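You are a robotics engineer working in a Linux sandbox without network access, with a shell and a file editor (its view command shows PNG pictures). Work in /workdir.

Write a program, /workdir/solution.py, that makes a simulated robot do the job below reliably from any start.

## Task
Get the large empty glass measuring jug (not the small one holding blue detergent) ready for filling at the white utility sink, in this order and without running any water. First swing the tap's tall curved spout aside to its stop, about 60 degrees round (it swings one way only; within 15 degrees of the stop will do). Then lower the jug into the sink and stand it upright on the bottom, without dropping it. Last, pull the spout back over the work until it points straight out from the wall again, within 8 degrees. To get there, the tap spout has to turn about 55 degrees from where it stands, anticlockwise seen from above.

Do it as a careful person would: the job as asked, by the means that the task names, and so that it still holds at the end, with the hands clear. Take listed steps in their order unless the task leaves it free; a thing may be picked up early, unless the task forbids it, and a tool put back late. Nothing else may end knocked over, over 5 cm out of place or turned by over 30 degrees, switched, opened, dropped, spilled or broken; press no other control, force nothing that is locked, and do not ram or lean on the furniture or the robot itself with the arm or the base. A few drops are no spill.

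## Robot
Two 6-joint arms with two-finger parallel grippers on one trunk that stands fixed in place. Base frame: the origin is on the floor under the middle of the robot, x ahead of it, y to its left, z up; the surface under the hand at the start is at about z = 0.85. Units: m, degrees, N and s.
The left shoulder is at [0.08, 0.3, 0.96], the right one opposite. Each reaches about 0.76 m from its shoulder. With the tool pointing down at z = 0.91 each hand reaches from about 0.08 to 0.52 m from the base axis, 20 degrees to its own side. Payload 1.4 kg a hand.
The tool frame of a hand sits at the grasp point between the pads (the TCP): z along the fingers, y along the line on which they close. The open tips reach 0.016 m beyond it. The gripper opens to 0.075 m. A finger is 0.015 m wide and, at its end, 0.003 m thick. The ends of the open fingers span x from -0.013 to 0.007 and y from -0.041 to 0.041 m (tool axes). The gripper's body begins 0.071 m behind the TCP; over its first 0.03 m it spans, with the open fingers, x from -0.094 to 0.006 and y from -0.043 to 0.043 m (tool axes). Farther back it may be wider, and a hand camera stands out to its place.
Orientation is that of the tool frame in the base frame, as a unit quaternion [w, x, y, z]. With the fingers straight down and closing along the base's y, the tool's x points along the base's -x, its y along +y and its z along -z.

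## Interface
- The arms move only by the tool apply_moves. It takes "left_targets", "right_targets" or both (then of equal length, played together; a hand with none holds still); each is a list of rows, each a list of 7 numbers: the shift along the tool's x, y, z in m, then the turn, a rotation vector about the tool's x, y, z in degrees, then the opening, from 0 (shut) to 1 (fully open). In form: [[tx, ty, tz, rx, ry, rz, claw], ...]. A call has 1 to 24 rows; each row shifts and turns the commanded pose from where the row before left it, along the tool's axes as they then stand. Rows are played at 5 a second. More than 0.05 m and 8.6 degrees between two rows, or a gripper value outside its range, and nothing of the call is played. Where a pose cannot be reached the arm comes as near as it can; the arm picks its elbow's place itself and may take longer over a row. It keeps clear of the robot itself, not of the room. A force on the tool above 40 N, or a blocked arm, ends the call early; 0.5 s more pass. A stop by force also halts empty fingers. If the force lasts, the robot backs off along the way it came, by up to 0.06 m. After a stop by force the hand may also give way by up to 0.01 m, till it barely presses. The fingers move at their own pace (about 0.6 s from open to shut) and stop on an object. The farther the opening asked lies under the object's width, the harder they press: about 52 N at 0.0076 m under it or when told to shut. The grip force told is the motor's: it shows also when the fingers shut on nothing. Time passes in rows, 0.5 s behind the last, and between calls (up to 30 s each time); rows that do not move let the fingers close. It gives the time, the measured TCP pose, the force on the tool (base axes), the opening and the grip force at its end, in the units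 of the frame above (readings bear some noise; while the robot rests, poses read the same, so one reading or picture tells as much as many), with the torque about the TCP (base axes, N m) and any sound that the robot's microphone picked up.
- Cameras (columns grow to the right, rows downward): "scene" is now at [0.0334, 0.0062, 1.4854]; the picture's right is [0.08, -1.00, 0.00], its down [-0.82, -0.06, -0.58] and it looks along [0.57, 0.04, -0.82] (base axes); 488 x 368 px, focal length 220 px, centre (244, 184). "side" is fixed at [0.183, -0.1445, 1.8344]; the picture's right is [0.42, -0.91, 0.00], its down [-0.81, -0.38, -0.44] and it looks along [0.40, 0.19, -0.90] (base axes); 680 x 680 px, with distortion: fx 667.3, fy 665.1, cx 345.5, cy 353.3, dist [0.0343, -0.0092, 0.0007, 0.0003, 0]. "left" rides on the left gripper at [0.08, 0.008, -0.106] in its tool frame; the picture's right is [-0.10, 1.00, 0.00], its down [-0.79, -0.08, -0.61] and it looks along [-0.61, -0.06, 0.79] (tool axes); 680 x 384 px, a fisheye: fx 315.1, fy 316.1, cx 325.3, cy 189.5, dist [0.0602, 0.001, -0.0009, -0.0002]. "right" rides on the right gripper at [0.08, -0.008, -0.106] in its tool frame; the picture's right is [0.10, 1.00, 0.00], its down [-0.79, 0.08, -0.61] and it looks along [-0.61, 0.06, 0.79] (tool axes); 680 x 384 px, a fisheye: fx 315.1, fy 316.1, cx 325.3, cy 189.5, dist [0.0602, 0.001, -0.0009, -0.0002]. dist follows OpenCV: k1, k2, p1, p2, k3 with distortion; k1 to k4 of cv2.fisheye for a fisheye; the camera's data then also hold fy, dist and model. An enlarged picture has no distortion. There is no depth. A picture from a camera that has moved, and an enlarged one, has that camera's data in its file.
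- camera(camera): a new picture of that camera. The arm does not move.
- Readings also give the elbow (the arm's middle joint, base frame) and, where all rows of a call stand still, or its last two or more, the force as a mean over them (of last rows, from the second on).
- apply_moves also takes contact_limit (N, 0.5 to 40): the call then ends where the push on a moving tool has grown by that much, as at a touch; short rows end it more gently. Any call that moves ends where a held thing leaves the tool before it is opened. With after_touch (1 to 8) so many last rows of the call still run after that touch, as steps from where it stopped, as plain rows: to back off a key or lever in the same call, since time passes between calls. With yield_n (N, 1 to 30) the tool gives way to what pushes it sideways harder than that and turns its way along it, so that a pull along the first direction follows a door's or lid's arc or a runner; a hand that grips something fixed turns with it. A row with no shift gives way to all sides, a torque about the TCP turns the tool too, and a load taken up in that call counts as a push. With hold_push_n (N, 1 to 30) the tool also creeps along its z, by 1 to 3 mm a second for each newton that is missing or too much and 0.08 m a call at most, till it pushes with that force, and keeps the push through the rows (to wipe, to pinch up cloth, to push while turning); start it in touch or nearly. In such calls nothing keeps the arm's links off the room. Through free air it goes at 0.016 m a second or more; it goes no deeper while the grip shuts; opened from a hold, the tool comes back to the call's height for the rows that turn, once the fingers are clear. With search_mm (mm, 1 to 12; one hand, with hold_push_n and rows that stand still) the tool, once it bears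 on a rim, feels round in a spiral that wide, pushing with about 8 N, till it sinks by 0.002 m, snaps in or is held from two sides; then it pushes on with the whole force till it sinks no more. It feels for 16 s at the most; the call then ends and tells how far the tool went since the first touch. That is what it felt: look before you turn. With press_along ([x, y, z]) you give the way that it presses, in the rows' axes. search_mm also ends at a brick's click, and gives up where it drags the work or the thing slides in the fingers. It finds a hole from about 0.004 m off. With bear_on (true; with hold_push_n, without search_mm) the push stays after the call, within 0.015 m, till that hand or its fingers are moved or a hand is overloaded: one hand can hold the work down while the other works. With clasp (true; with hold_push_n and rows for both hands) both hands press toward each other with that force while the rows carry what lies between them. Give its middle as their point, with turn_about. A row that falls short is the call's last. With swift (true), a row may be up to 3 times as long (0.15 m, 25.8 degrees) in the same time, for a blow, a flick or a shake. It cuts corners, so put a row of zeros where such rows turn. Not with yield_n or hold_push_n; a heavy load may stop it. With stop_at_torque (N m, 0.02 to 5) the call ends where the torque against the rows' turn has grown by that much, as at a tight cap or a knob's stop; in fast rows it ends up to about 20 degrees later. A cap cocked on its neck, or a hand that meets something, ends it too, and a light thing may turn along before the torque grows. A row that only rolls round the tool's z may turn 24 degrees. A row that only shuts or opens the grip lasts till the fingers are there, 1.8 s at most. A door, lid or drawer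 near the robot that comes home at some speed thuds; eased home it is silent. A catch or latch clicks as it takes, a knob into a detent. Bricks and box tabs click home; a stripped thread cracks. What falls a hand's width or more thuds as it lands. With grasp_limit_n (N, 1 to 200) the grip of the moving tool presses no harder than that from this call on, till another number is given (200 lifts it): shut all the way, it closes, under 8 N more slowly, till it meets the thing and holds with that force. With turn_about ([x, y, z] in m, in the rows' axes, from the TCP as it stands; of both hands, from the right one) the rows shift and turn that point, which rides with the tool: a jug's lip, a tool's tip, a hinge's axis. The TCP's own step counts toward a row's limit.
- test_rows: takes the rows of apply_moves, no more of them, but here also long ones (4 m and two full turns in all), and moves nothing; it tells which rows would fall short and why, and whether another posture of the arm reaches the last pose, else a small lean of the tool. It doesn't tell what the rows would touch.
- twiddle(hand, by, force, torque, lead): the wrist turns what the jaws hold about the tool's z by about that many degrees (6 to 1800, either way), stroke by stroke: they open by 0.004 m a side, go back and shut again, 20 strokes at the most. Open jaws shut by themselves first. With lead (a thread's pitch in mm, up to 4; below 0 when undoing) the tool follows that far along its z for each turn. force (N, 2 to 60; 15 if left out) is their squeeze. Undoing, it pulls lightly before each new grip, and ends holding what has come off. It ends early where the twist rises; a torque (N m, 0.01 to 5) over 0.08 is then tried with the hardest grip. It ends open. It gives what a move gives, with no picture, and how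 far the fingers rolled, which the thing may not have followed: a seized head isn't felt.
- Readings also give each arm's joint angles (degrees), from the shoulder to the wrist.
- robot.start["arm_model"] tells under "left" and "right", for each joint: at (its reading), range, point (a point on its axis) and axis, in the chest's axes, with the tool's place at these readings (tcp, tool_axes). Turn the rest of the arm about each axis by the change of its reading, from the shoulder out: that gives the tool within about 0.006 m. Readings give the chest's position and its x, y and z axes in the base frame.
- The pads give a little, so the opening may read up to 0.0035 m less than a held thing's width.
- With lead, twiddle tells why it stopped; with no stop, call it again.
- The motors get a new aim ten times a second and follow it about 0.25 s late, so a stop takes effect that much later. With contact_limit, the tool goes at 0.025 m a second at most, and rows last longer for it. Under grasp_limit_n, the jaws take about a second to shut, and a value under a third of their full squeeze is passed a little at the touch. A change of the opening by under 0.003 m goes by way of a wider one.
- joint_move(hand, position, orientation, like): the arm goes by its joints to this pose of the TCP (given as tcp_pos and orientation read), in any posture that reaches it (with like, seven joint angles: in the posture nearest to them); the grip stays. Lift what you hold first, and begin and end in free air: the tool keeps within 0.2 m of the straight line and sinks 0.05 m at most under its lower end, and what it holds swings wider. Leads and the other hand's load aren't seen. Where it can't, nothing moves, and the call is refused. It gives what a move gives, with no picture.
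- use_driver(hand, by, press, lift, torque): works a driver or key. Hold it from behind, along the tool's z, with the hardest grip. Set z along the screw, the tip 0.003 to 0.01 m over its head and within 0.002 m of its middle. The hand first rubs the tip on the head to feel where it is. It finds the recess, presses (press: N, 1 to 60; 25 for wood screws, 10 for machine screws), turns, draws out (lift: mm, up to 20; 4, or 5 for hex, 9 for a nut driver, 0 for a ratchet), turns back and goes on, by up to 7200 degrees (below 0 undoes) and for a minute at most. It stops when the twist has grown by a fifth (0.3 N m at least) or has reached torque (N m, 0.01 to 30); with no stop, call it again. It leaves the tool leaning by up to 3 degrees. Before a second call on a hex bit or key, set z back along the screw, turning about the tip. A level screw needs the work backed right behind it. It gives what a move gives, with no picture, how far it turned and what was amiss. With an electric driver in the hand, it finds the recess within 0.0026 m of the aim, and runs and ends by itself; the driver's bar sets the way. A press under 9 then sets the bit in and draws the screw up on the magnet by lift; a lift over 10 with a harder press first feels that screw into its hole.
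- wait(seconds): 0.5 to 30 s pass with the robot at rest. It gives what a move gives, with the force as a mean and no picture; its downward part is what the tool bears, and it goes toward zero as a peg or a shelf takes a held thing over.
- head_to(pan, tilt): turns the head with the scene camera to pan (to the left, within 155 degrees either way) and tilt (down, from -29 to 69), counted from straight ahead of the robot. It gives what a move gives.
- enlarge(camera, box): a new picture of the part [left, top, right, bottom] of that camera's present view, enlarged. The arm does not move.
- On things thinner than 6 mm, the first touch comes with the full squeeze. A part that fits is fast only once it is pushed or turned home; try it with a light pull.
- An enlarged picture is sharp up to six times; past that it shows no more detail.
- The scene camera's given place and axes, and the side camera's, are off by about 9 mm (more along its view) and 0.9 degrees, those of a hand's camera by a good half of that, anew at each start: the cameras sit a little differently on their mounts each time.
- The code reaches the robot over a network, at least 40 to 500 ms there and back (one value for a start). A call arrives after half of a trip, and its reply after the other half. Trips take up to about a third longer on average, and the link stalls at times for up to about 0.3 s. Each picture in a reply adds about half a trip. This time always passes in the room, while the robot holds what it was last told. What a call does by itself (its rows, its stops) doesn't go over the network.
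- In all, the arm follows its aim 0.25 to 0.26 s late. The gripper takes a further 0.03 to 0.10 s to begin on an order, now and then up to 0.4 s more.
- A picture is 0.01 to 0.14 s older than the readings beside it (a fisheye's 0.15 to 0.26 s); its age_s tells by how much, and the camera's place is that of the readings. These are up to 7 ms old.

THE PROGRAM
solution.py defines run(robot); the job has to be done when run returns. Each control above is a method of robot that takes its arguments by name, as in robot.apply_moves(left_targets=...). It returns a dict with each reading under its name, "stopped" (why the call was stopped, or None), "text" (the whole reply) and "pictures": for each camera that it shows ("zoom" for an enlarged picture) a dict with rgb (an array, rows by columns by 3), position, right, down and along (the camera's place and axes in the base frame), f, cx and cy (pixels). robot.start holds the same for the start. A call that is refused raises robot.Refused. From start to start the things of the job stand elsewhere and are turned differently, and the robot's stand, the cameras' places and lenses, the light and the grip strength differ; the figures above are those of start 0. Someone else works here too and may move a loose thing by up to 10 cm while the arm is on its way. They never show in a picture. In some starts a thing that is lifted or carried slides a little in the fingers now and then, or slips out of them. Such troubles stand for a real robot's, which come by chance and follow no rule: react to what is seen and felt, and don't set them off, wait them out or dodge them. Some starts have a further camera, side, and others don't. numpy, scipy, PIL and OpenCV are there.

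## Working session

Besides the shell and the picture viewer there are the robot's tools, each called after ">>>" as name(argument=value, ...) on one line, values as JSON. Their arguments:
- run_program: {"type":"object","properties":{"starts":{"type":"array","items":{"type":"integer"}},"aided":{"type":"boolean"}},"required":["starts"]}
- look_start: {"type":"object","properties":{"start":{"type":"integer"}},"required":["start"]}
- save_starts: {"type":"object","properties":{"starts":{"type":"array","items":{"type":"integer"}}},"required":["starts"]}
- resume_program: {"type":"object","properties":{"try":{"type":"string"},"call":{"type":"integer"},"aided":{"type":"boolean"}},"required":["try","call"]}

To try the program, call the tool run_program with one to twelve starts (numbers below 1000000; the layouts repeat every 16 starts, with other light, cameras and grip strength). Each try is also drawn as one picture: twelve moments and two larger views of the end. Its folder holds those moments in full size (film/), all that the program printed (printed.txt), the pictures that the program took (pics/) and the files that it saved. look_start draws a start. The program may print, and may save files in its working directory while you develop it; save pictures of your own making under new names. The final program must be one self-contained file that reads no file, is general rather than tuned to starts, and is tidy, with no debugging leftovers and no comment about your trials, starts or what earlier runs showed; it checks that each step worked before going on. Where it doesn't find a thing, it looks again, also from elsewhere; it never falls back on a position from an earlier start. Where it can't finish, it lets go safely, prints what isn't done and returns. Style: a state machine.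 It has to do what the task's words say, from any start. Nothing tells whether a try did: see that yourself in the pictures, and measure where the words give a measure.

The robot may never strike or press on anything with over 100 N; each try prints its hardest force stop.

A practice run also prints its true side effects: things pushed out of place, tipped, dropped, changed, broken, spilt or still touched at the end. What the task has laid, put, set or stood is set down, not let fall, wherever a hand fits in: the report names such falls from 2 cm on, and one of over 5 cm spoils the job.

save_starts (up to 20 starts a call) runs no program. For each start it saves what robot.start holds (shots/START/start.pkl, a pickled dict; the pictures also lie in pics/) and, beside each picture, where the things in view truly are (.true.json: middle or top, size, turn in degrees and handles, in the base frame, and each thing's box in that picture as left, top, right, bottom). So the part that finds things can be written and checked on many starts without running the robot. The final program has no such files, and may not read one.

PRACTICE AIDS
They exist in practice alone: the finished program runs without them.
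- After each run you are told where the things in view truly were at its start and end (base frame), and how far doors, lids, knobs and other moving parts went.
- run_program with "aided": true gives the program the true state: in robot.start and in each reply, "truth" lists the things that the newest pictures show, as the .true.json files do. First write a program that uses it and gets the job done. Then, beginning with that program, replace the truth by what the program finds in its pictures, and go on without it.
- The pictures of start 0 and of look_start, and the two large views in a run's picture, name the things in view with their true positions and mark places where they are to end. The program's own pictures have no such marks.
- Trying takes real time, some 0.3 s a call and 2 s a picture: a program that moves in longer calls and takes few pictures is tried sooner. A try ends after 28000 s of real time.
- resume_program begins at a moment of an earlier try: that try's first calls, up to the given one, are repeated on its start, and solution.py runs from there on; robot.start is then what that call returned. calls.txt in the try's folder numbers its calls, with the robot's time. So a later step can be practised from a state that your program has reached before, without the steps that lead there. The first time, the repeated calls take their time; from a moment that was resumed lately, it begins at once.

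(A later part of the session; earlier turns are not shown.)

View /workdir/m_scene.png

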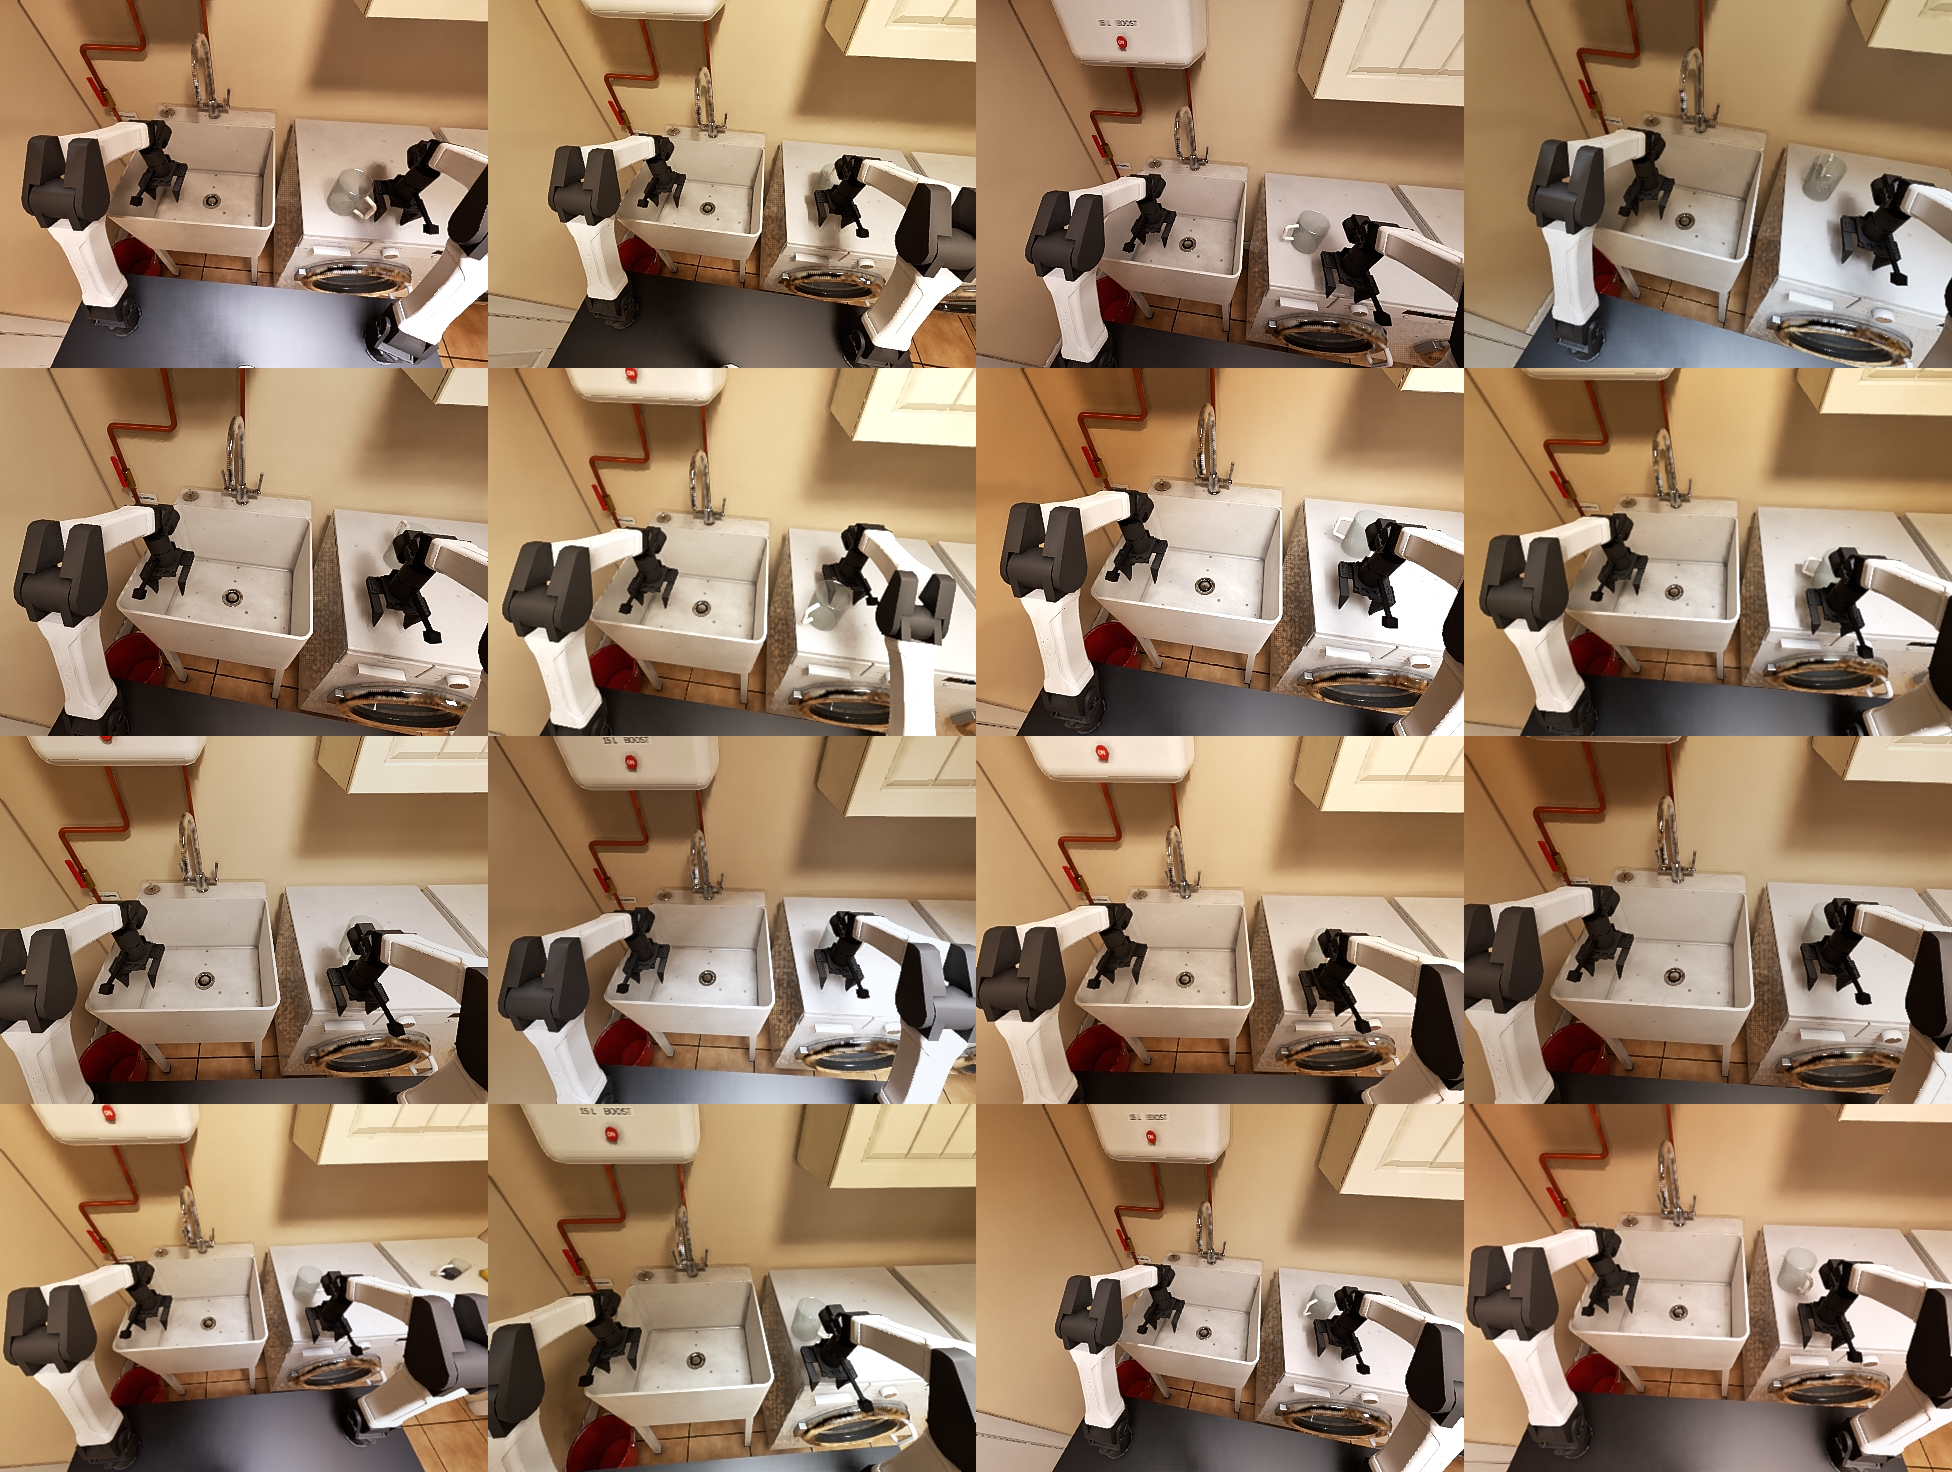

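View /workdir/m_side.png

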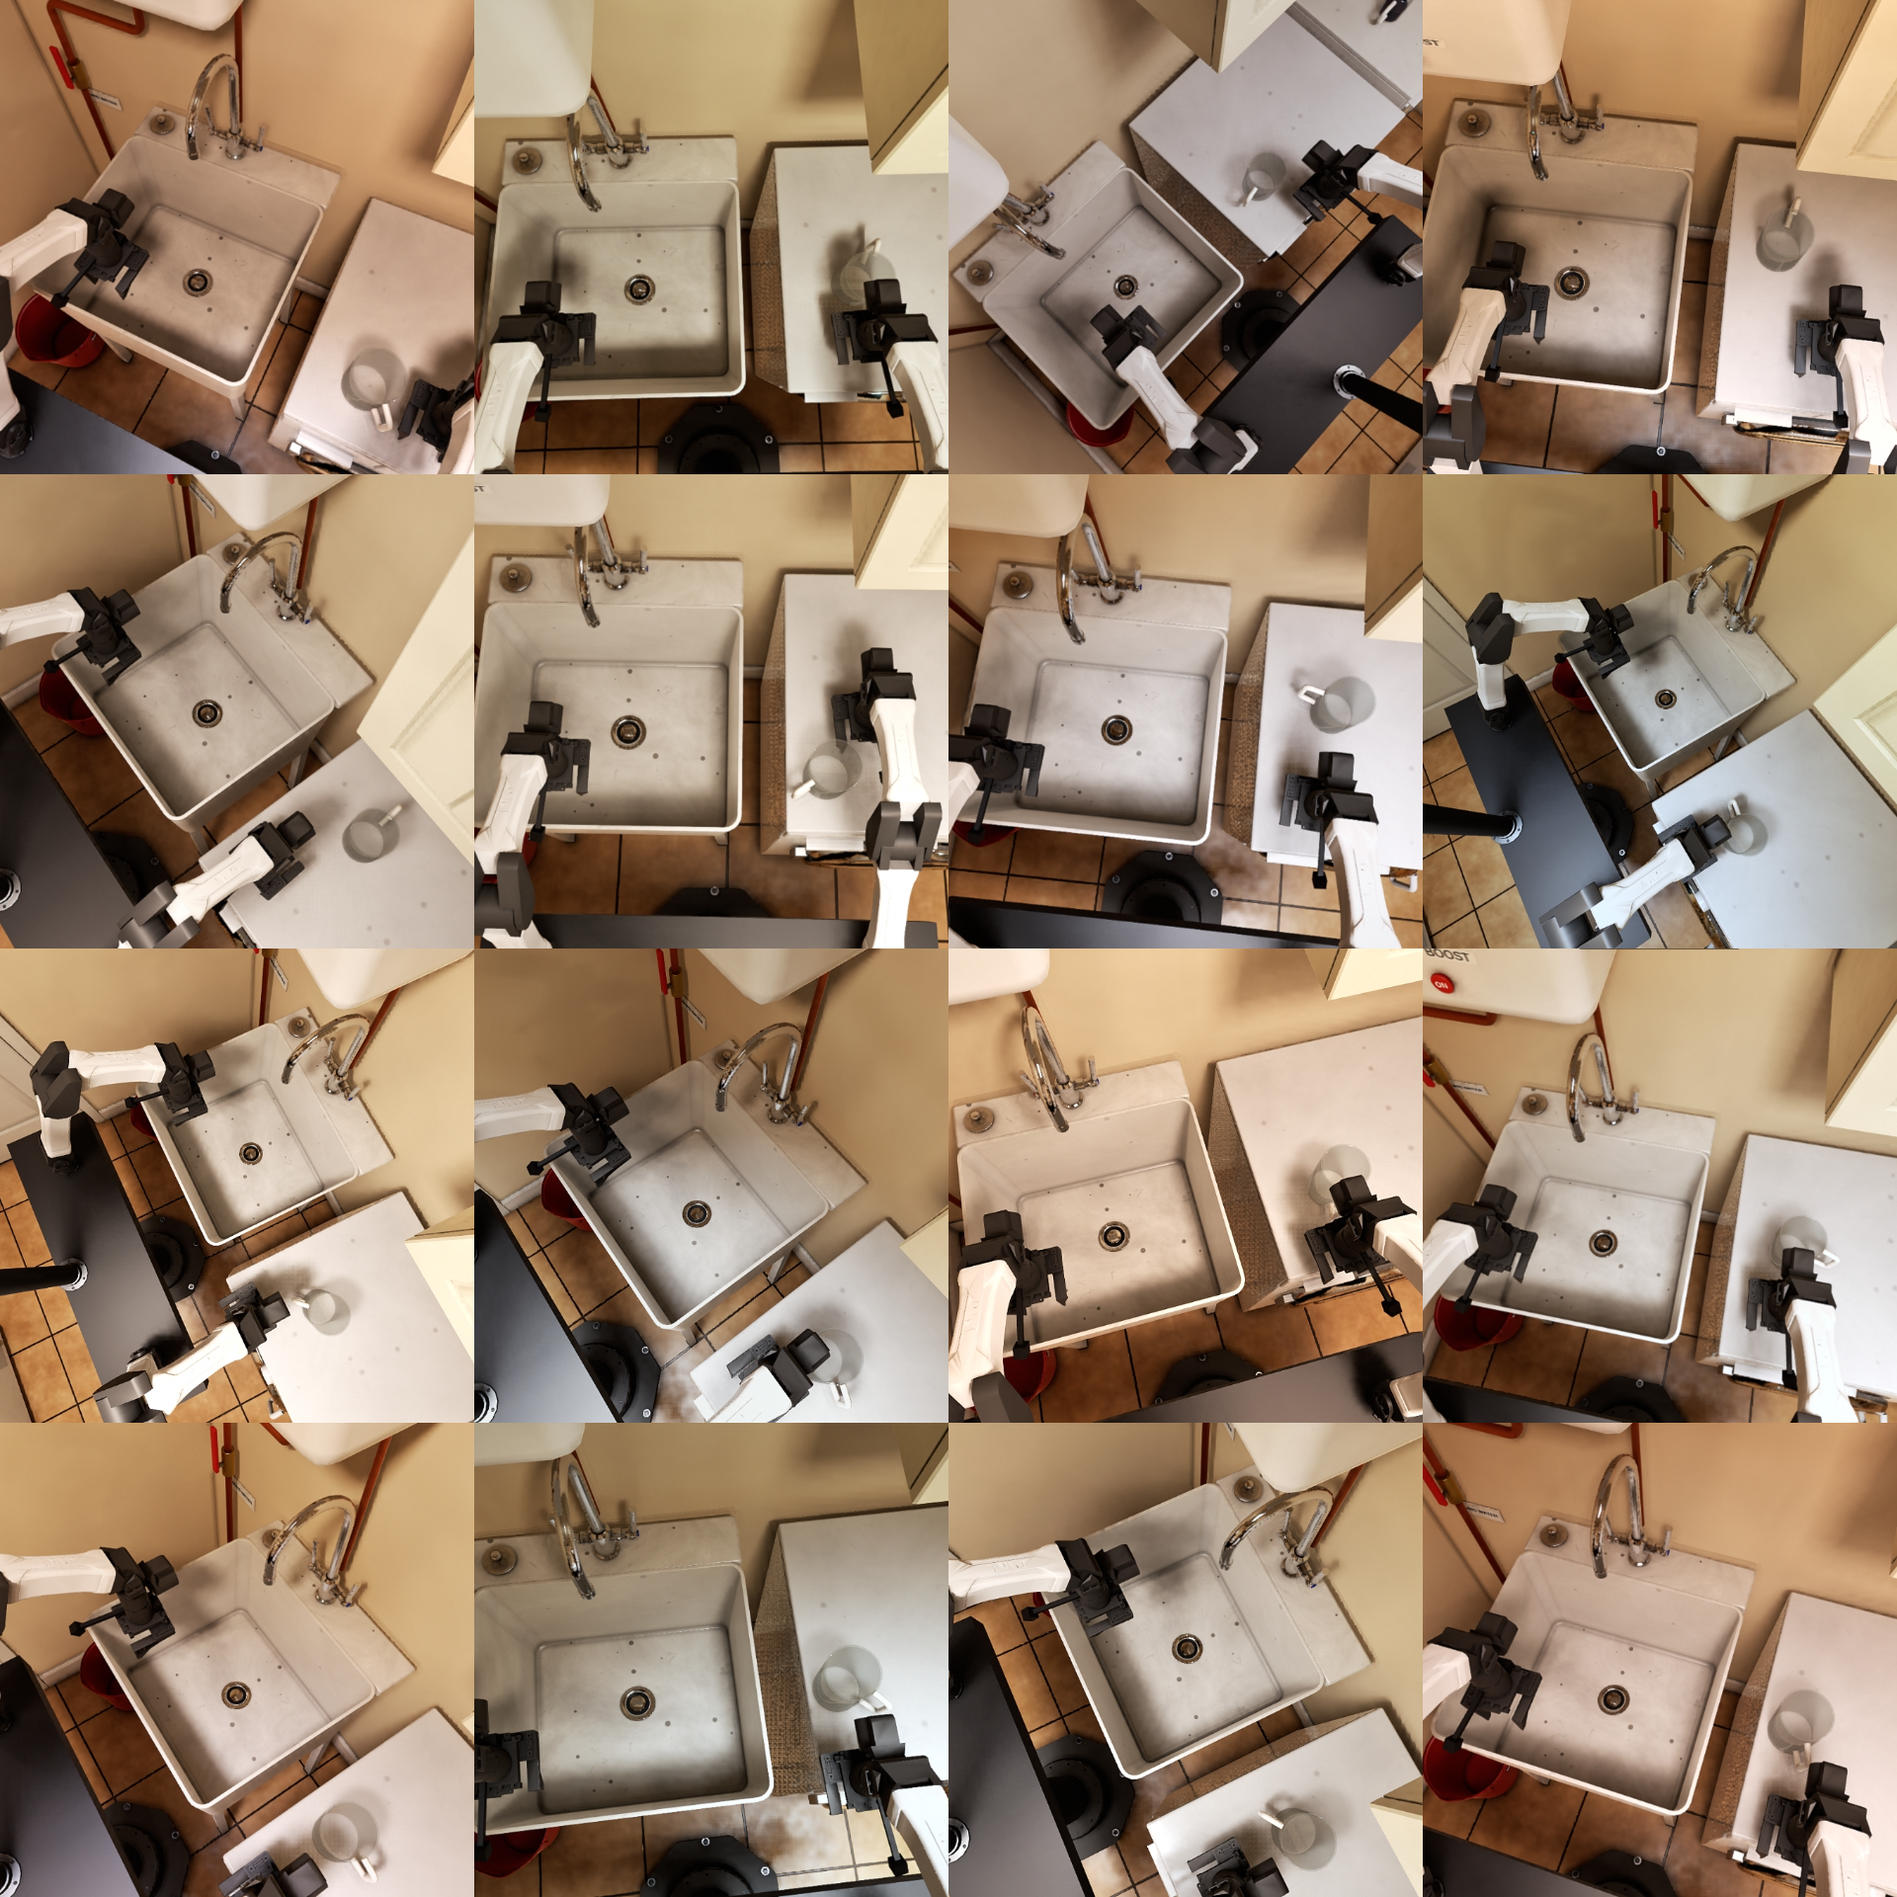

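```bash
mkdir -p /workdir/dev && cd /workdir && cat > dev/kin.py <<'EOF'
import numpy as np
from scipy.spatial.transform import Rotation as Rot
def quat_to_R(q): return Rot.from_quat([q[1],q[2],q[3],q[0]]).as_matrix()
def R_to_quat(R):
    x,y,z,w=Rot.from_matrix(R).as_quat(); return [float(w),float(x),float(y),float(z)]
def rot(axis,a):
    x,y,z=axis; K=np.array([[0,-z,y],[z,0,-x],[-y,x,0]])
    return np.eye(3)+np.sin(a)*K+(1-np.cos(a))*K@K
def tool_R(az,pitch):
    """az: azimuth the fingers lean to, pitch from straight down (deg)"""
    return rot([0,0,1],np.radians(az))@rot([0,1,0],-np.radians(pitch))@np.diag([-1.,1,-1])
class Chain:
    def __init__(s,start,hand):
        m=start['arm_model'][hand]; c=np.array(start['chest position']); A=np.array(start['chest axes']).T
        s.idx=[i for i,r in enumerate(m['range']) if r[1]>r[0]]
        s.q0=np.array(m['at'])[s.idx]; s.rng=np.array(m['range'])[s.idx]
        s.P=np.array(m['point'])[s.idx]@A.T+c; ax=np.array(m['axis'])[s.idx]@A.T
        s.ax=ax/np.linalg.norm(ax,axis=1)[:,None]
        s.tcp=A@np.array(m['tcp'])+c; s.R=Rot.from_matrix(A@np.array(m['tool_axes']).T).as_matrix()
    def fk(s,q):
        R=np.eye(3); t=np.zeros(3); P=[];W=[]
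        for p,a,d in zip(s.P,s.ax,np.radians(np.asarray(q)-s.q0)):
            P.append(R@p+t); W.append(R@a)
            r=rot(a,d); t=t+R@(p-r@p); R=R@r
        return R@s.tcp+t,R@s.R,np.array(P),np.array(W)
    def ik(s,p,R,q=None,n=60):
        q=np.array(s.q0 if q is None else q,float)
        for i in range(n):
            t,Rt,P,W=s.fk(q)
            e=np.r_[p-t,0.25*Rot.from_matrix(R@Rt.T).as_rotvec()]
            if np.linalg.norm(e)<1e-4: break
            J=np.vstack([np.cross(W,t-P).T,0.25*W.T])
            d=np.degrees(J.T@np.linalg.solve(J@J.T+1e-4*np.eye(6),e))
            q=np.clip(q+d*min(1,20/np.abs(d).max()),s.rng[:,0],s.rng[:,1])
        return q,np.linalg.norm(e)
EOF
cat > dev/t1.py <<'EOF'
import pickle,sys; sys.path.insert(0,'dev')
from kin import *
np.set_printoptions(precision=3,suppress=True,linewidth=150)
s=pickle.load(open('shots/0/start.pkl','rb'))
C={h:Chain(s,h) for h in('left','right')}
s2=pickle.load(open('shots/5/start.pkl','rb'))
for h in C:
    q=np.array(s2[h+'_joint angles'])[C[h].idx]; print(C[h].fk(q)[0],s2[h+'_tcp_pos'], R_to_quat(C[h].fk(q)[1]), s2[h+'_orientation'])
c=C['right']
for z in (0.66,0.955,1.0,1.05,1.1,1.15):
    print('z',z)
    for r in np.arange(0.25,0.78,0.05):
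        ok=[]
        for pt in range(0,121,5):
            q,e=c.ik(np.array([0.06+r,-0.3,z]),tool_R(0,pt))
            if e<1e-3: ok.append(pt)
        print('  r %.2f'%r, (ok[0],ok[-1]) if ok else None)
EOF
python3 dev/t1.py
```

```text
[0.395 0.299 0.888] [0.3955, 0.2988, 0.8884] [-0.0026044227627738618, 0.004343879775106266, 0.9999868032655259, 0.0008608050688468179] [-0.002, 0.004, 1.0, 0.001]
[ 0.498 -0.301  0.877] [0.4976, -0.3002, 0.8775] [0.0034443221105759135, -0.0008353555149050668, 0.9999877396746131, 0.0034582259643753947] [0.003, -0.002, 1.0, 0.003]
z 0.66
  r 0.25 (0, 40)
  r 0.30 (0, 45)
  r 0.35 (0, 55)
  r 0.40 (0, 60)
  r 0.45 (0, 65)
  r 0.50 (5, 70)
  r 0.55 (15, 80)
  r 0.60 (30, 90)
  r 0.65 (40, 105)
  r 0.70 (60, 90)
  r 0.75 None
z 0.955
  r 0.25 (0, 75)
  r 0.30 (0, 80)
  r 0.35 (0, 90)
  r 0.40 (0, 90)
  r 0.45 (10, 95)
  r 0.50 (20, 95)
  r 0.55 (30, 100)
  r 0.60 (40, 105)
  r 0.65 (50, 110)
  r 0.70 (60, 120)
  r 0.75 (80, 120)
z 1.0
  r 0.25 (0, 90)
  r 0.30 (0, 90)
  r 0.35 (0, 100)
  r 0.40 (10, 100)
  r 0.45 (15, 100)
  r 0.50 (25, 100)
  r 0.55 (35, 105)
  r 0.60 (45, 110)
  r 0.65 (55, 115)
  r 0.70 (65, 120)
  r 0.75 (80, 120)
z 1.05
  r 0.25 (5, 100)
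  r 0.30 (10, 100)
  r 0.35 (10, 105)
  r 0.40 (15, 105)
  r 0.45 (25, 105)
  r 0.50 (30, 110)
  r 0.55 (40, 110)
  r 0.60 (50, 115)
  r 0.65 (60, 120)
  r 0.70 (70, 120)
  r 0.75 (90, 120)
z 1.1
  r 0.25 (20, 110)
  r 0.30 (20, 115)
  r 0.35 (20, 115)
  r 0.40 (25, 115)
  r 0.45 (30, 115)
  r 0.50 (40, 115)
  r 0.55 (50, 115)
  r 0.60 (55, 120)
  r 0.65 (65, 120)
  r 0.70 (80, 120)
  r 0.75 (95, 120)
z 1.15
  r 0.25 (30, 120)
  r 0.30 (30, 120)
  r 0.35 (30, 120)
  r 0.40 (35, 120)
  r 0.45 (40, 120)
  r 0.50 (50, 120)
  r 0.55 (55, 120)
  r 0.60 (65, 120)
  r 0.65 (75, 120)
  r 0.70 (85, 120)
  r 0.75 (105, 120)
```

```bash
cd /workdir && cat dev/kin.py > solution.py && cat >> solution.py <<'EOF'
import pickle
LOG=[]
def rec(tag,r):
    LOG.append((tag,r)); print('##',tag,r['stopped']); print(r['text']); return r
def rows(p0,R0,p1,R1,claw,step=0.03,turn=6):
    rv=Rot.from_matrix(R0.T@R1).as_rotvec()
    n=int(max(1,np.ceil(np.linalg.norm(p1-p0)/step),np.ceil(np.degrees(np.linalg.norm(rv))/turn)))
    out=[];R=R0
    for i in range(n):
        out.append([*map(float,R.T@(p1-p0)/n),*map(float,np.degrees(rv/n)),claw]); R=R@Rot.from_rotvec(rv/n).as_matrix()
    return out
def run(robot):
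    s=robot.start; LOG.append(('start',s))
    cmd={h:(np.array(s[h+'_tcp_pos']),quat_to_R(s[h+'_orientation'])) for h in('left','right')}
    def go(h,p,R,claw=1,**k):
        p=np.array(p,float); rw=rows(*cmd[h],p,R,claw); cmd[h]=(p,R)
        r=robot.apply_moves(**{h+'_targets':rw},**k); LOG.append(('go',r))
        e=Rot.from_matrix(quat_to_R(r[h+'_orientation'])@R.T).as_rotvec(degrees=True)
        print(h,'cmd',p,'err',np.round(np.array(r[h+'_tcp_pos'])-p,4),np.round(e,1),r['stopped'],r[h+'_contact_force'],r[h+'_joint angles'],r['time_s'],list(r.get('pictures',{})))
        return r
    for h in ('right','left'):
        p,R=cmd[h]; go(h,p+[0,0,0.11],R)
    r=go('right',*cmd['right']); print(r['text'])
    go('right',*cmd['right']); go('right',*cmd['right'])
    go('right',[0.33,-0.55,1.1],tool_R(-35,45))
    go('left',[0.40,0.42,1.1],tool_R(10,45))
    print(robot.test_rows(left_targets=[[0,0,0.6,0,0,0,1]])['text'])
    rec('head',robot.head_to(pan=-25,tilt=45))
    rec('cam',robot.camera(camera='scene'))
    rec('z',robot.enlarge(camera='scene',box=[144,109,344,259]))
    LOG.append(('head',robot.head_to(pan=-70,tilt=35)))
    LOG.append(('head',robot.head_to(pan=70,tilt=25)))
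    LOG.append(('head',robot.head_to(pan=0,tilt=5)))
    LOG.append(('head',robot.head_to(pan=15,tilt=40)))
    LOG.append(('z',robot.enlarge(camera='scene',box=[134,64,354,304])))
    LOG.append(('z',robot.enlarge(camera='scene',box=[194,70,294,170])))
    LOG.append(('z',robot.enlarge(camera='side',box=[220,60,400,240])))
    LOG.append(('z',robot.enlarge(camera='side',box=[470,485,610,625])))
    go('left',[0.55,0.27,1.10],tool_R(-10,90))
    go('left',[0.55,0.27,1.10],tool_R(-10,90),0)
    go('right',[0.33,-0.36,1.03],tool_R(10,45))
    pickle.dump(LOG,open('log.pkl','wb'))
EOF
```

```text
(no output)
```

>>> run_program(starts=[0], aided=true)

```text
start 0: the program ran to its end; ended at 26 s after 22 calls; force stops 0; side effects: none; picture: runs/002_start0/film.png
truly, at the start (base frame, m): tap spout middle [0.795, 0.22, 1.13], turned to 0.0 degrees (shut 0.0, open 60.0); measuring jug middle [0.427, -0.293, 0.915], turned -146.0 degrees; utility sink middle [0.633, 0.22, 0.43], turned -90.0 degrees; tumble dryer program dial middle [0.316, -0.445, 0.776], turned to -0.0 degrees (shut 0.0, open 315.0); tumble dryer water tank middle [0.398, -0.262, 0.768], slid to 0.0 (shut 0.0, open 0.2); tumble dryer power button middle [0.324, -0.6, 0.76], slid to -0.0 (shut 0.0, open 0.002); tumble dryer start button middle [0.324, -0.705, 0.76], slid to -0.0 (shut 0.0, open 0.002); tumble dryer door middle [0.323, -0.452, 0.442], turned to 0.0 degrees (shut 0.0, open 130.0)
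truly, at the end (base frame, m): tap spout middle [0.795, 0.22, 1.13], turned to 0.0 degrees (shut 0.0, open 60.0); measuring jug middle [0.427, -0.293, 0.915], turned -146.0 degrees; utility sink middle [0.633, 0.22, 0.43], turned -90.0 degrees; tumble dryer program dial middle [0.316, -0.445, 0.776], turned to -0.0 degrees (shut 0.0, open 315.0); tumble dryer water tank middle [0.398, -0.262, 0.768], slid to 0.0 (shut 0.0, open 0.2); boost button middle [0.674, 0.33, 1.43], slid to -0.0 (shut 0.0, open 0.003); tumble dryer power button middle [0.324, -0.6, 0.76], slid to -0.0 (shut 0.0, open 0.002); hot tap middle [0.873, 0.284, 0.931], turned to 0.0 degrees (shut 0.0, open 85.0); cold tap middle [0.873, 0.156, 0.931], turned to -0.0 degrees (shut 0.0, open 85.0); plug middle [0.87, 0.44, 0.873], turned -90.0 degrees
truly, parts that move: tap spout turns from 0 (shut) to 60 (open) degrees: 0 at the start, 0 to 0 on the way, 0 at the end; tumble dryer program dial turns from 0 (shut) to 315 (open) degrees: -0 at the start, -0 to -0 on the way, -0 at the end; tumble dryer water tank slides from 0 (shut) to 200 (open) mm: 0 at the start, 0 to 0 on the way, 0 at the end; tumble dryer power button slides from 0 (shut) to 2 (open) mm: -0 at the start, -0 to -0 on the way, -0 at the end; tumble dryer start button slides from 0 (shut) to 2 (open) mm: -0 at the start, -0 to -0 on the way, -0 at the end; tumble dryer door turns from 0 (shut) to 130 (open) degrees: 0 at the start, 0 to 0 on the way, 0 at the end; hot tap turns from 0 (shut) to 85 (open) degrees: 0 at the start, 0 to 0 on the way, 0 at the end; cold tap turns from 0 (shut) to 85 (open) degrees: -0 at the start, -0 to -0 on the way, -0 at the end
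5, 1.0, 0.003]
right_contact_force: [-0.8, -0.5, -1.6]
right_mean force: [-0.9, 0.32, -1.49]
right_ft_torque: [-0.01, 0.02, 0.04]
right_width: 0.0751
right_grasp_force: 0.0
right_joint angles: [-16.9, 24.0, 0.0, 73.0, 83.0, 89.7, -16.3]
right_elbow: [0.1816, -0.3377, 1.1998]
right joints allow a turn about the tool's z of: [140.0, -100.0]
chest position: [-0.0, -0.0, 0.9598]
chest axes: [[1.0, 0.0, 0.0], [0.0, 1.0, 0.0], [0.0, 0.0, 1.0]]
head pan, tilt: [4.5, 54.9]
right cmd [ 0.3796 -0.4094  0.9958] err [-0.0018  0.0008 -0.0053] [ 0.1  0.3 -0.1] None [-1.2, 0.3, -2.2] [-16.9, 24.0, 0.0, 73.0, 83.0, 89.7, -16.3] 4.5 []
right cmd [ 0.3796 -0.4094  0.9958] err [-0.0017  0.0008 -0.0052] [ 0.1  0.2 -0.1] None [-1.0, 0.4, -1.2] [-16.9, 24.0, 0.0, 73.0, 83.0, 89.7, -16.3] 5.3 []
right cmd [ 0.33 -0.55  1.1 ] err [-0.0004  0.     -0.0019] [-0.1  0.5 -0.2] None [2.4, -2.8, 3.1] [-45.0, -6.3, 0.0, 92.2, 49.8, 83.3, -7.3] 7.9 []
left cmd [0.4  0.42 1.1 ] err [-0.001  -0.0004  0.0005] [0.1 0.9 0.4] None [1.5, 0.3, 0.6] [-22.1, -7.3, 0.0, 92.1, 51.6, 82.0, -8.6] 10.1 []
left hand would fall short: row 1 (row 1: the arm is stretched; short by 0.153 m and 0.0 degrees; no clear posture reaches the last pose from here)
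## head None
time_s: 11.6
left_tcp_pos: [0.3994, 0.4195, 1.1006]
left_orientation: [0.378, -0.082, 0.922, 0.034]
left_contact_force: [2.5, 0.2, 2.1]
left_ft_torque: [-0.03, 0.07, 0.07]
left_width: 0.0752
left_grasp_force: 0.0
left_joint angles: [-22.2, -7.4, 0.0, 92.4, 51.1, 81.6, -8.7]
left_elbow: [0.047, 0.2944, 1.2221]
right_tcp_pos: [0.3297, -0.5499, 1.0981]
right_orientation: [0.362, 0.277, 0.882, -0.118]
right_contact_force: [1.7, -1.4, 1.6]
right_ft_torque: [0.02, 0.06, -0.03]
right_width: 0.0751
right_grasp_force: 0.0
right_joint angles: [-45.0, -6.3, 0.0, 92.2, 49.8, 83.3, -7.4]
right_elbow: [0.0567, -0.2926, 1.2238]
chest position: [-0.0, -0.0, 0.9598]
chest axes: [[1.0, 0.0, 0.0], [0.0, 1.0, 0.0], [0.0, 0.0, 1.0]]
head pan, tilt: [-24.9, 45.0]
## cam None
taken
## z None
2.44 times; it has an f, cx and cy of its own
left cmd [0.55 0.27 1.1 ] err [0.0002 0.0021 0.0044] [ 0.2 -0.3  0.2] None [-2.4, 0.3, 1.0] [0.0, -1.8, 0.0, 123.1, -31.5, 80.3, -0.2] 22.8 []
left cmd [0.55 0.27 1.1 ] err [0.0004 0.0011 0.0046] [-0.1 -0.2  0.3] None [-0.9, 1.2, 1.9] [0.1, -1.7, 0.0, 123.2, -31.7, 80.3, 0.1] 24.1 []
right cmd [ 0.33 -0.36  1.03] err [ 0.0008  0.0004 -0.0004] [-0.2  0.1 -0.6] None [0.9, -1.7, 2.9] [-21.5, -26.4, 0.0, 121.4, 44.6, 68.9, -23.0] 26.3 []
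```

```bash
cd /workdir/runs/002_start0; ls . pics film; head -8 printed.txt; cat calls.txt
```

```text
.:
calls.txt
film
film.png
log.pkl
pics
printed.txt
solution.py

film:
00_0s.png
01_5s.png
02_5s.png
03_12s.png
04_12s.png
05_12s.png
06_12s.png
07_18s.png
08_18s.png
09_24s.png
10_24s.png
11_26s.png

pics:
000_left.json
000_left.png
000_right.json
000_right.png
000_scene.json
000_scene.png
000_side.json
000_side.png
012_scene.json
012_scene.png
013_zoom.json
013_zoom.png
019_zoom.json
019_zoom.png
020_zoom.json
020_zoom.png
021_zoom.json
021_zoom.png
022_zoom.json
022_zoom.png
right cmd [ 0.3796 -0.4094  0.9958] err [-0.0019  0.0009 -0.0054] [ 0.1  0.3 -0.1] None [-1.2, 0.7, -1.3] [-16.9, 24.0, 0.0, 73.0, 83.0, 89.7, -16.3] 1.4 []
left cmd [0.3971 0.2998 0.9962] err [-0.0015  0.0006 -0.0031] [0.  0.8 0. ] None [-6.6, 0.1, -3.8] [0.2, 25.4, 0.0, 70.6, 84.8, 90.5, -0.4] 2.8 []
right cmd [ 0.3796 -0.4094  0.9958] err [-0.0018  0.0008 -0.0053] [ 0.1  0.3 -0.1] None [-0.8, -0.5, -1.6] [-16.9, 24.0, 0.0, 73.0, 83.0, 89.7, -16.3] 3.6 []
time_s: 3.6
left_tcp_pos: [0.3959, 0.3001, 0.9936]
left_orientation: [-0.006, 0.005, 1.0, 0.004]
left_contact_force: [-0.5, 0.0, -1.8]
left_mean force: [-1.62, 0.11, -2.95]
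1 1.4 s apply_moves
2 2.8 s apply_moves
3 3.6 s apply_moves
4 4.5 s apply_moves
5 5.3 s apply_moves
6 7.9 s apply_moves
7 10.1 s apply_moves
8 10.2 s test_rows
9 11.6 s head_to
10 11.8 s camera
11 11.9 s enlarge
12 13.6 s head_to
13 16.4 s head_to
14 18.2 s head_to
15 19.8 s head_to
16 19.9 s enlarge
17 20.0 s enlarge
18 20.2 s enlarge
19 20.4 s enlarge
20 22.8 s apply_moves
21 24.1 s apply_moves
22 26.3 s apply_moves
```

```bash
cd /workdir/runs/002_start0; cat pics/013_zoom.json; echo; python3 -c "
import cv2,numpy as np
ims=[cv2.imread(f'pics/{n}.png') for n in ['012_scene','013_zoom','019_zoom','020_zoom','021_zoom','022_zoom']]
print([i.shape for i in ims])
H=max(i.shape[0] for i in ims);W=max(i.shape[1] for i in ims)
ims=[cv2.copyMakeBorder(i,0,H-i.shape[0],0,W-i.shape[1],0) for i in ims]
cv2.imwrite('/workdir/m.png',np.vstack([np.hstack(ims[:3]),np.hstack(ims[3:])]))"
```

```text
{"position": [0.036, -0.0381, 1.5], "right": [-0.4216, -0.9068, 0.0], "down": [-0.6411, 0.2981, -0.7072], "along": [0.6412, -0.2982, -0.707], "f": 537.7, "cx": 244.0, "cy": 184.0, "age_s": 0.021}
[(368, 488, 3), (368, 488, 3), (368, 488, 3), (368, 488, 3), (680, 680, 3), (680, 680, 3)]
```

View /workdir/m.png

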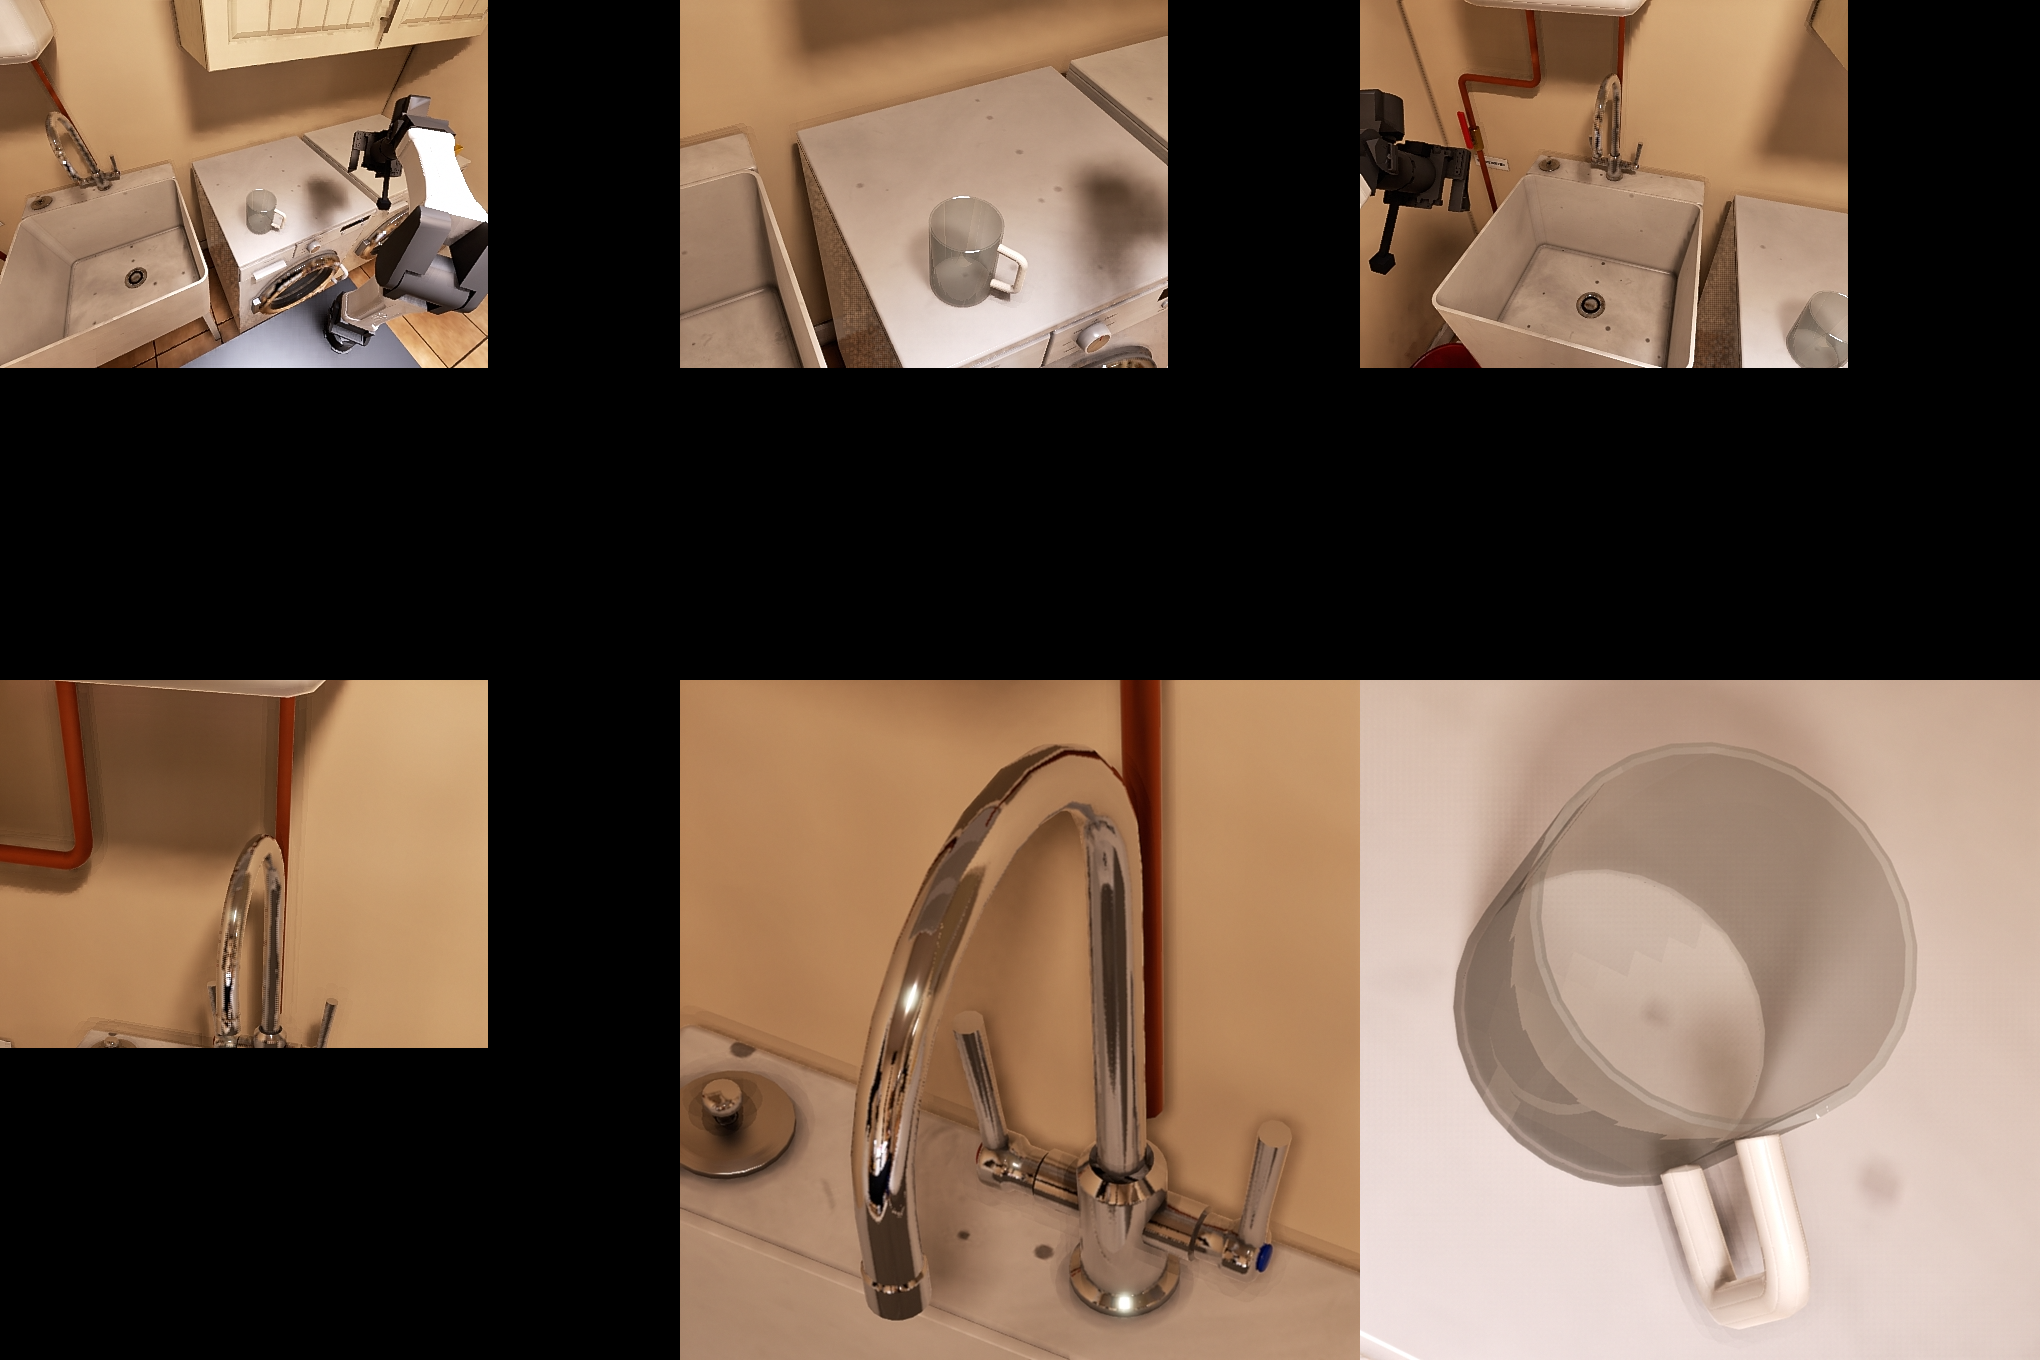

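View /workdir/runs/002_start0/film.png

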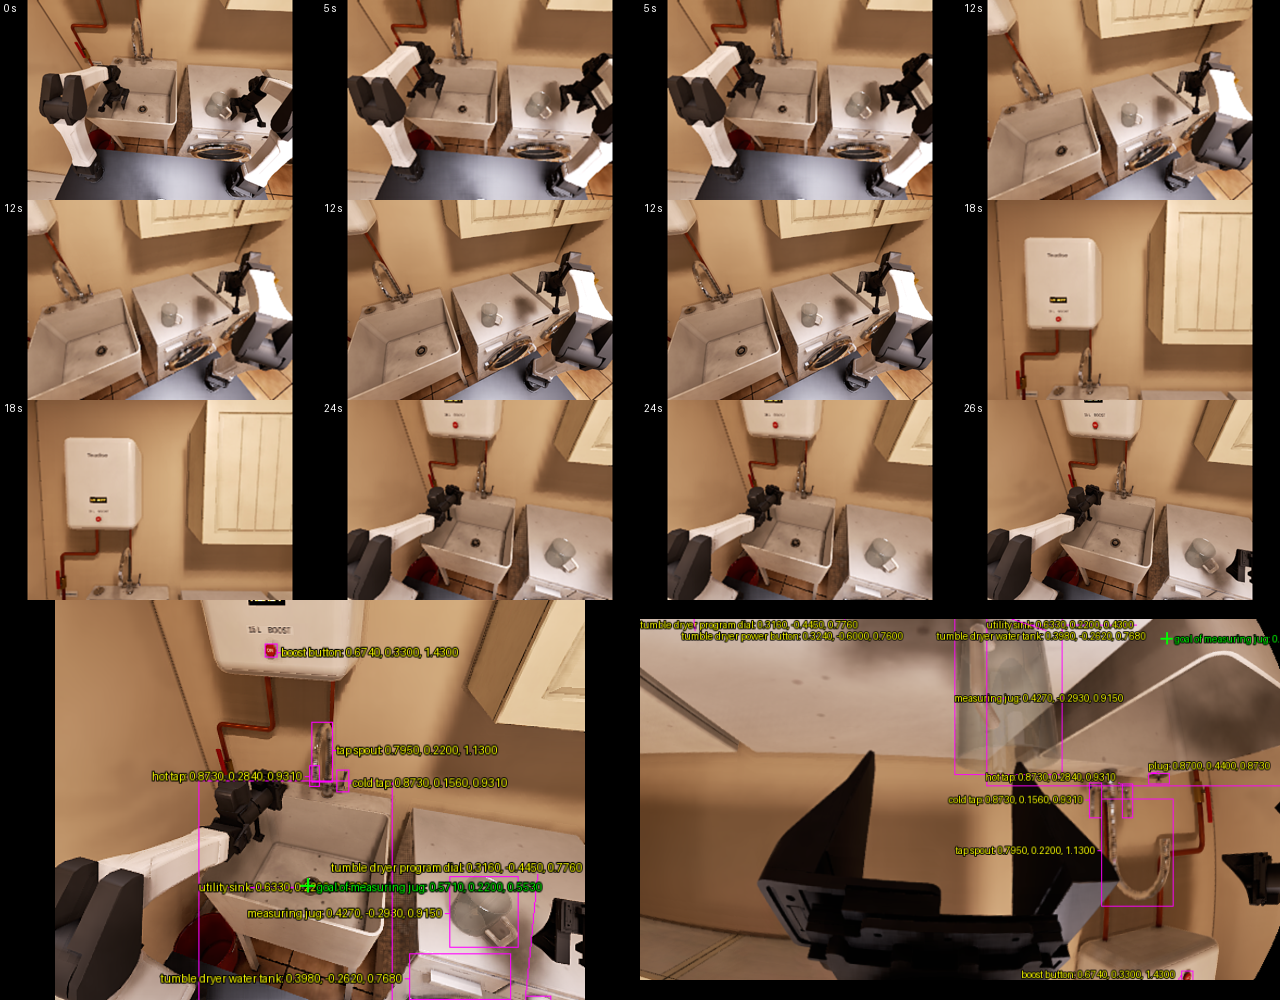

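```bash
cd /workdir && cat > dev/cam.py <<'EOF'
import numpy as np, cv2, pickle, json
def project(c,P):
    d=np.asarray(P,float)-c['position']
    x,y,z=d@c['right'],d@c['down'],d@c['along']
    m=c.get('model')
    if m=='fisheye':
        r=np.hypot(x,y)+1e-12; t=np.arctan2(r,z); k=c['dist']; t2=t*t
        s=t*(1+t2*(k[0]+t2*(k[1]+t2*(k[2]+t2*k[3]))))/r; u,v=x*s,y*s
    else:
        z=np.maximum(z,1e-3); u,v=x/z,y/z
        if m=='radial':
            k=c['dist']; r2=u*u+v*v; s=1+r2*(k[0]+r2*(k[1]+r2*k[4]))
            u,v=u*s+2*k[2]*u*v+k[3]*(r2+2*u*u),v*s+k[2]*(r2+2*v*v)+2*k[3]*u*v
    return np.stack([c['cx']+c['f']*u,c['cy']+c.get('fy',c['f'])*v],-1)
def ortho(c,z,x0,x1,y0,y1,res=0.001,grid=True):
    xs=np.arange(x1,x0,-res); ys=np.arange(y1,y0,-res)
    X,Y=np.meshgrid(xs,ys,indexing='ij'); uv=project(c,np.dstack([X,Y,np.full_like(X,z)])).astype(np.float32)
    im=cv2.remap(c['rgb'][:,:,::-1].copy(),uv[...,0],uv[...,1],cv2.INTER_CUBIC)
    if grid:
        for x in np.arange(np.ceil(x0*10)/10,x1,0.1):
            r=int(round((x1-x)/res)); im[r:r+1,::6]=(255,0,0); cv2.putText(im,'%.1f'%x,(2,r-2),0,0.4,(255,0,0))
        for y in np.arange(np.ceil(y0*10)/10,y1,0.1):
            r=int(round((y1-y)/res)); im[::6,r:r+1]=(255,0,0); cv2.putText(im,'%.1f'%y,(r+2,12),0,0.4,(255,0,0))
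    return im
def start(s): return pickle.load(open(f'/workdir/shots/{s}/start.pkl','rb'))
def truth(s):
    T={}
    for c in ('scene','side','left','right'):
        try:
            for t in json.load(open(f'/workdir/shots/{s}/pics/000_{c}.true.json'))['things']: T[t['name']]=t
        except FileNotFoundError: pass
    return T
def load(path):
    c={k:(np.array(v) if isinstance(v,list) else v) for k,v in json.load(open(path+'.json')).items()}
    c['rgb']=cv2.imread(path+'.png')[:,:,::-1].copy(); return c
def montage(ims,n,path):
    H=max(i.shape[0] for i in ims);W=max(i.shape[1] for i in ims)
    ims=[cv2.copyMakeBorder(i,0,H-i.shape[0],0,W-i.shape[1],0) for i in ims]
    while len(ims)%n: ims.append(np.zeros_like(ims[0]))
    cv2.imwrite(path,np.vstack([np.hstack(ims[i:i+n]) for i in range(0,len(ims),n)]))
EOF
python3 -c "
import sys; sys.path.insert(0,'dev')
from cam import *
c=start(6)['pictures']['side']
montage([ortho(c,0.86,0.25,1.0,-0.35,0.52),ortho(c,0.553,0.25,1.0,-0.35,0.52)],2,'m.png')"
```

```text
(no output)
```

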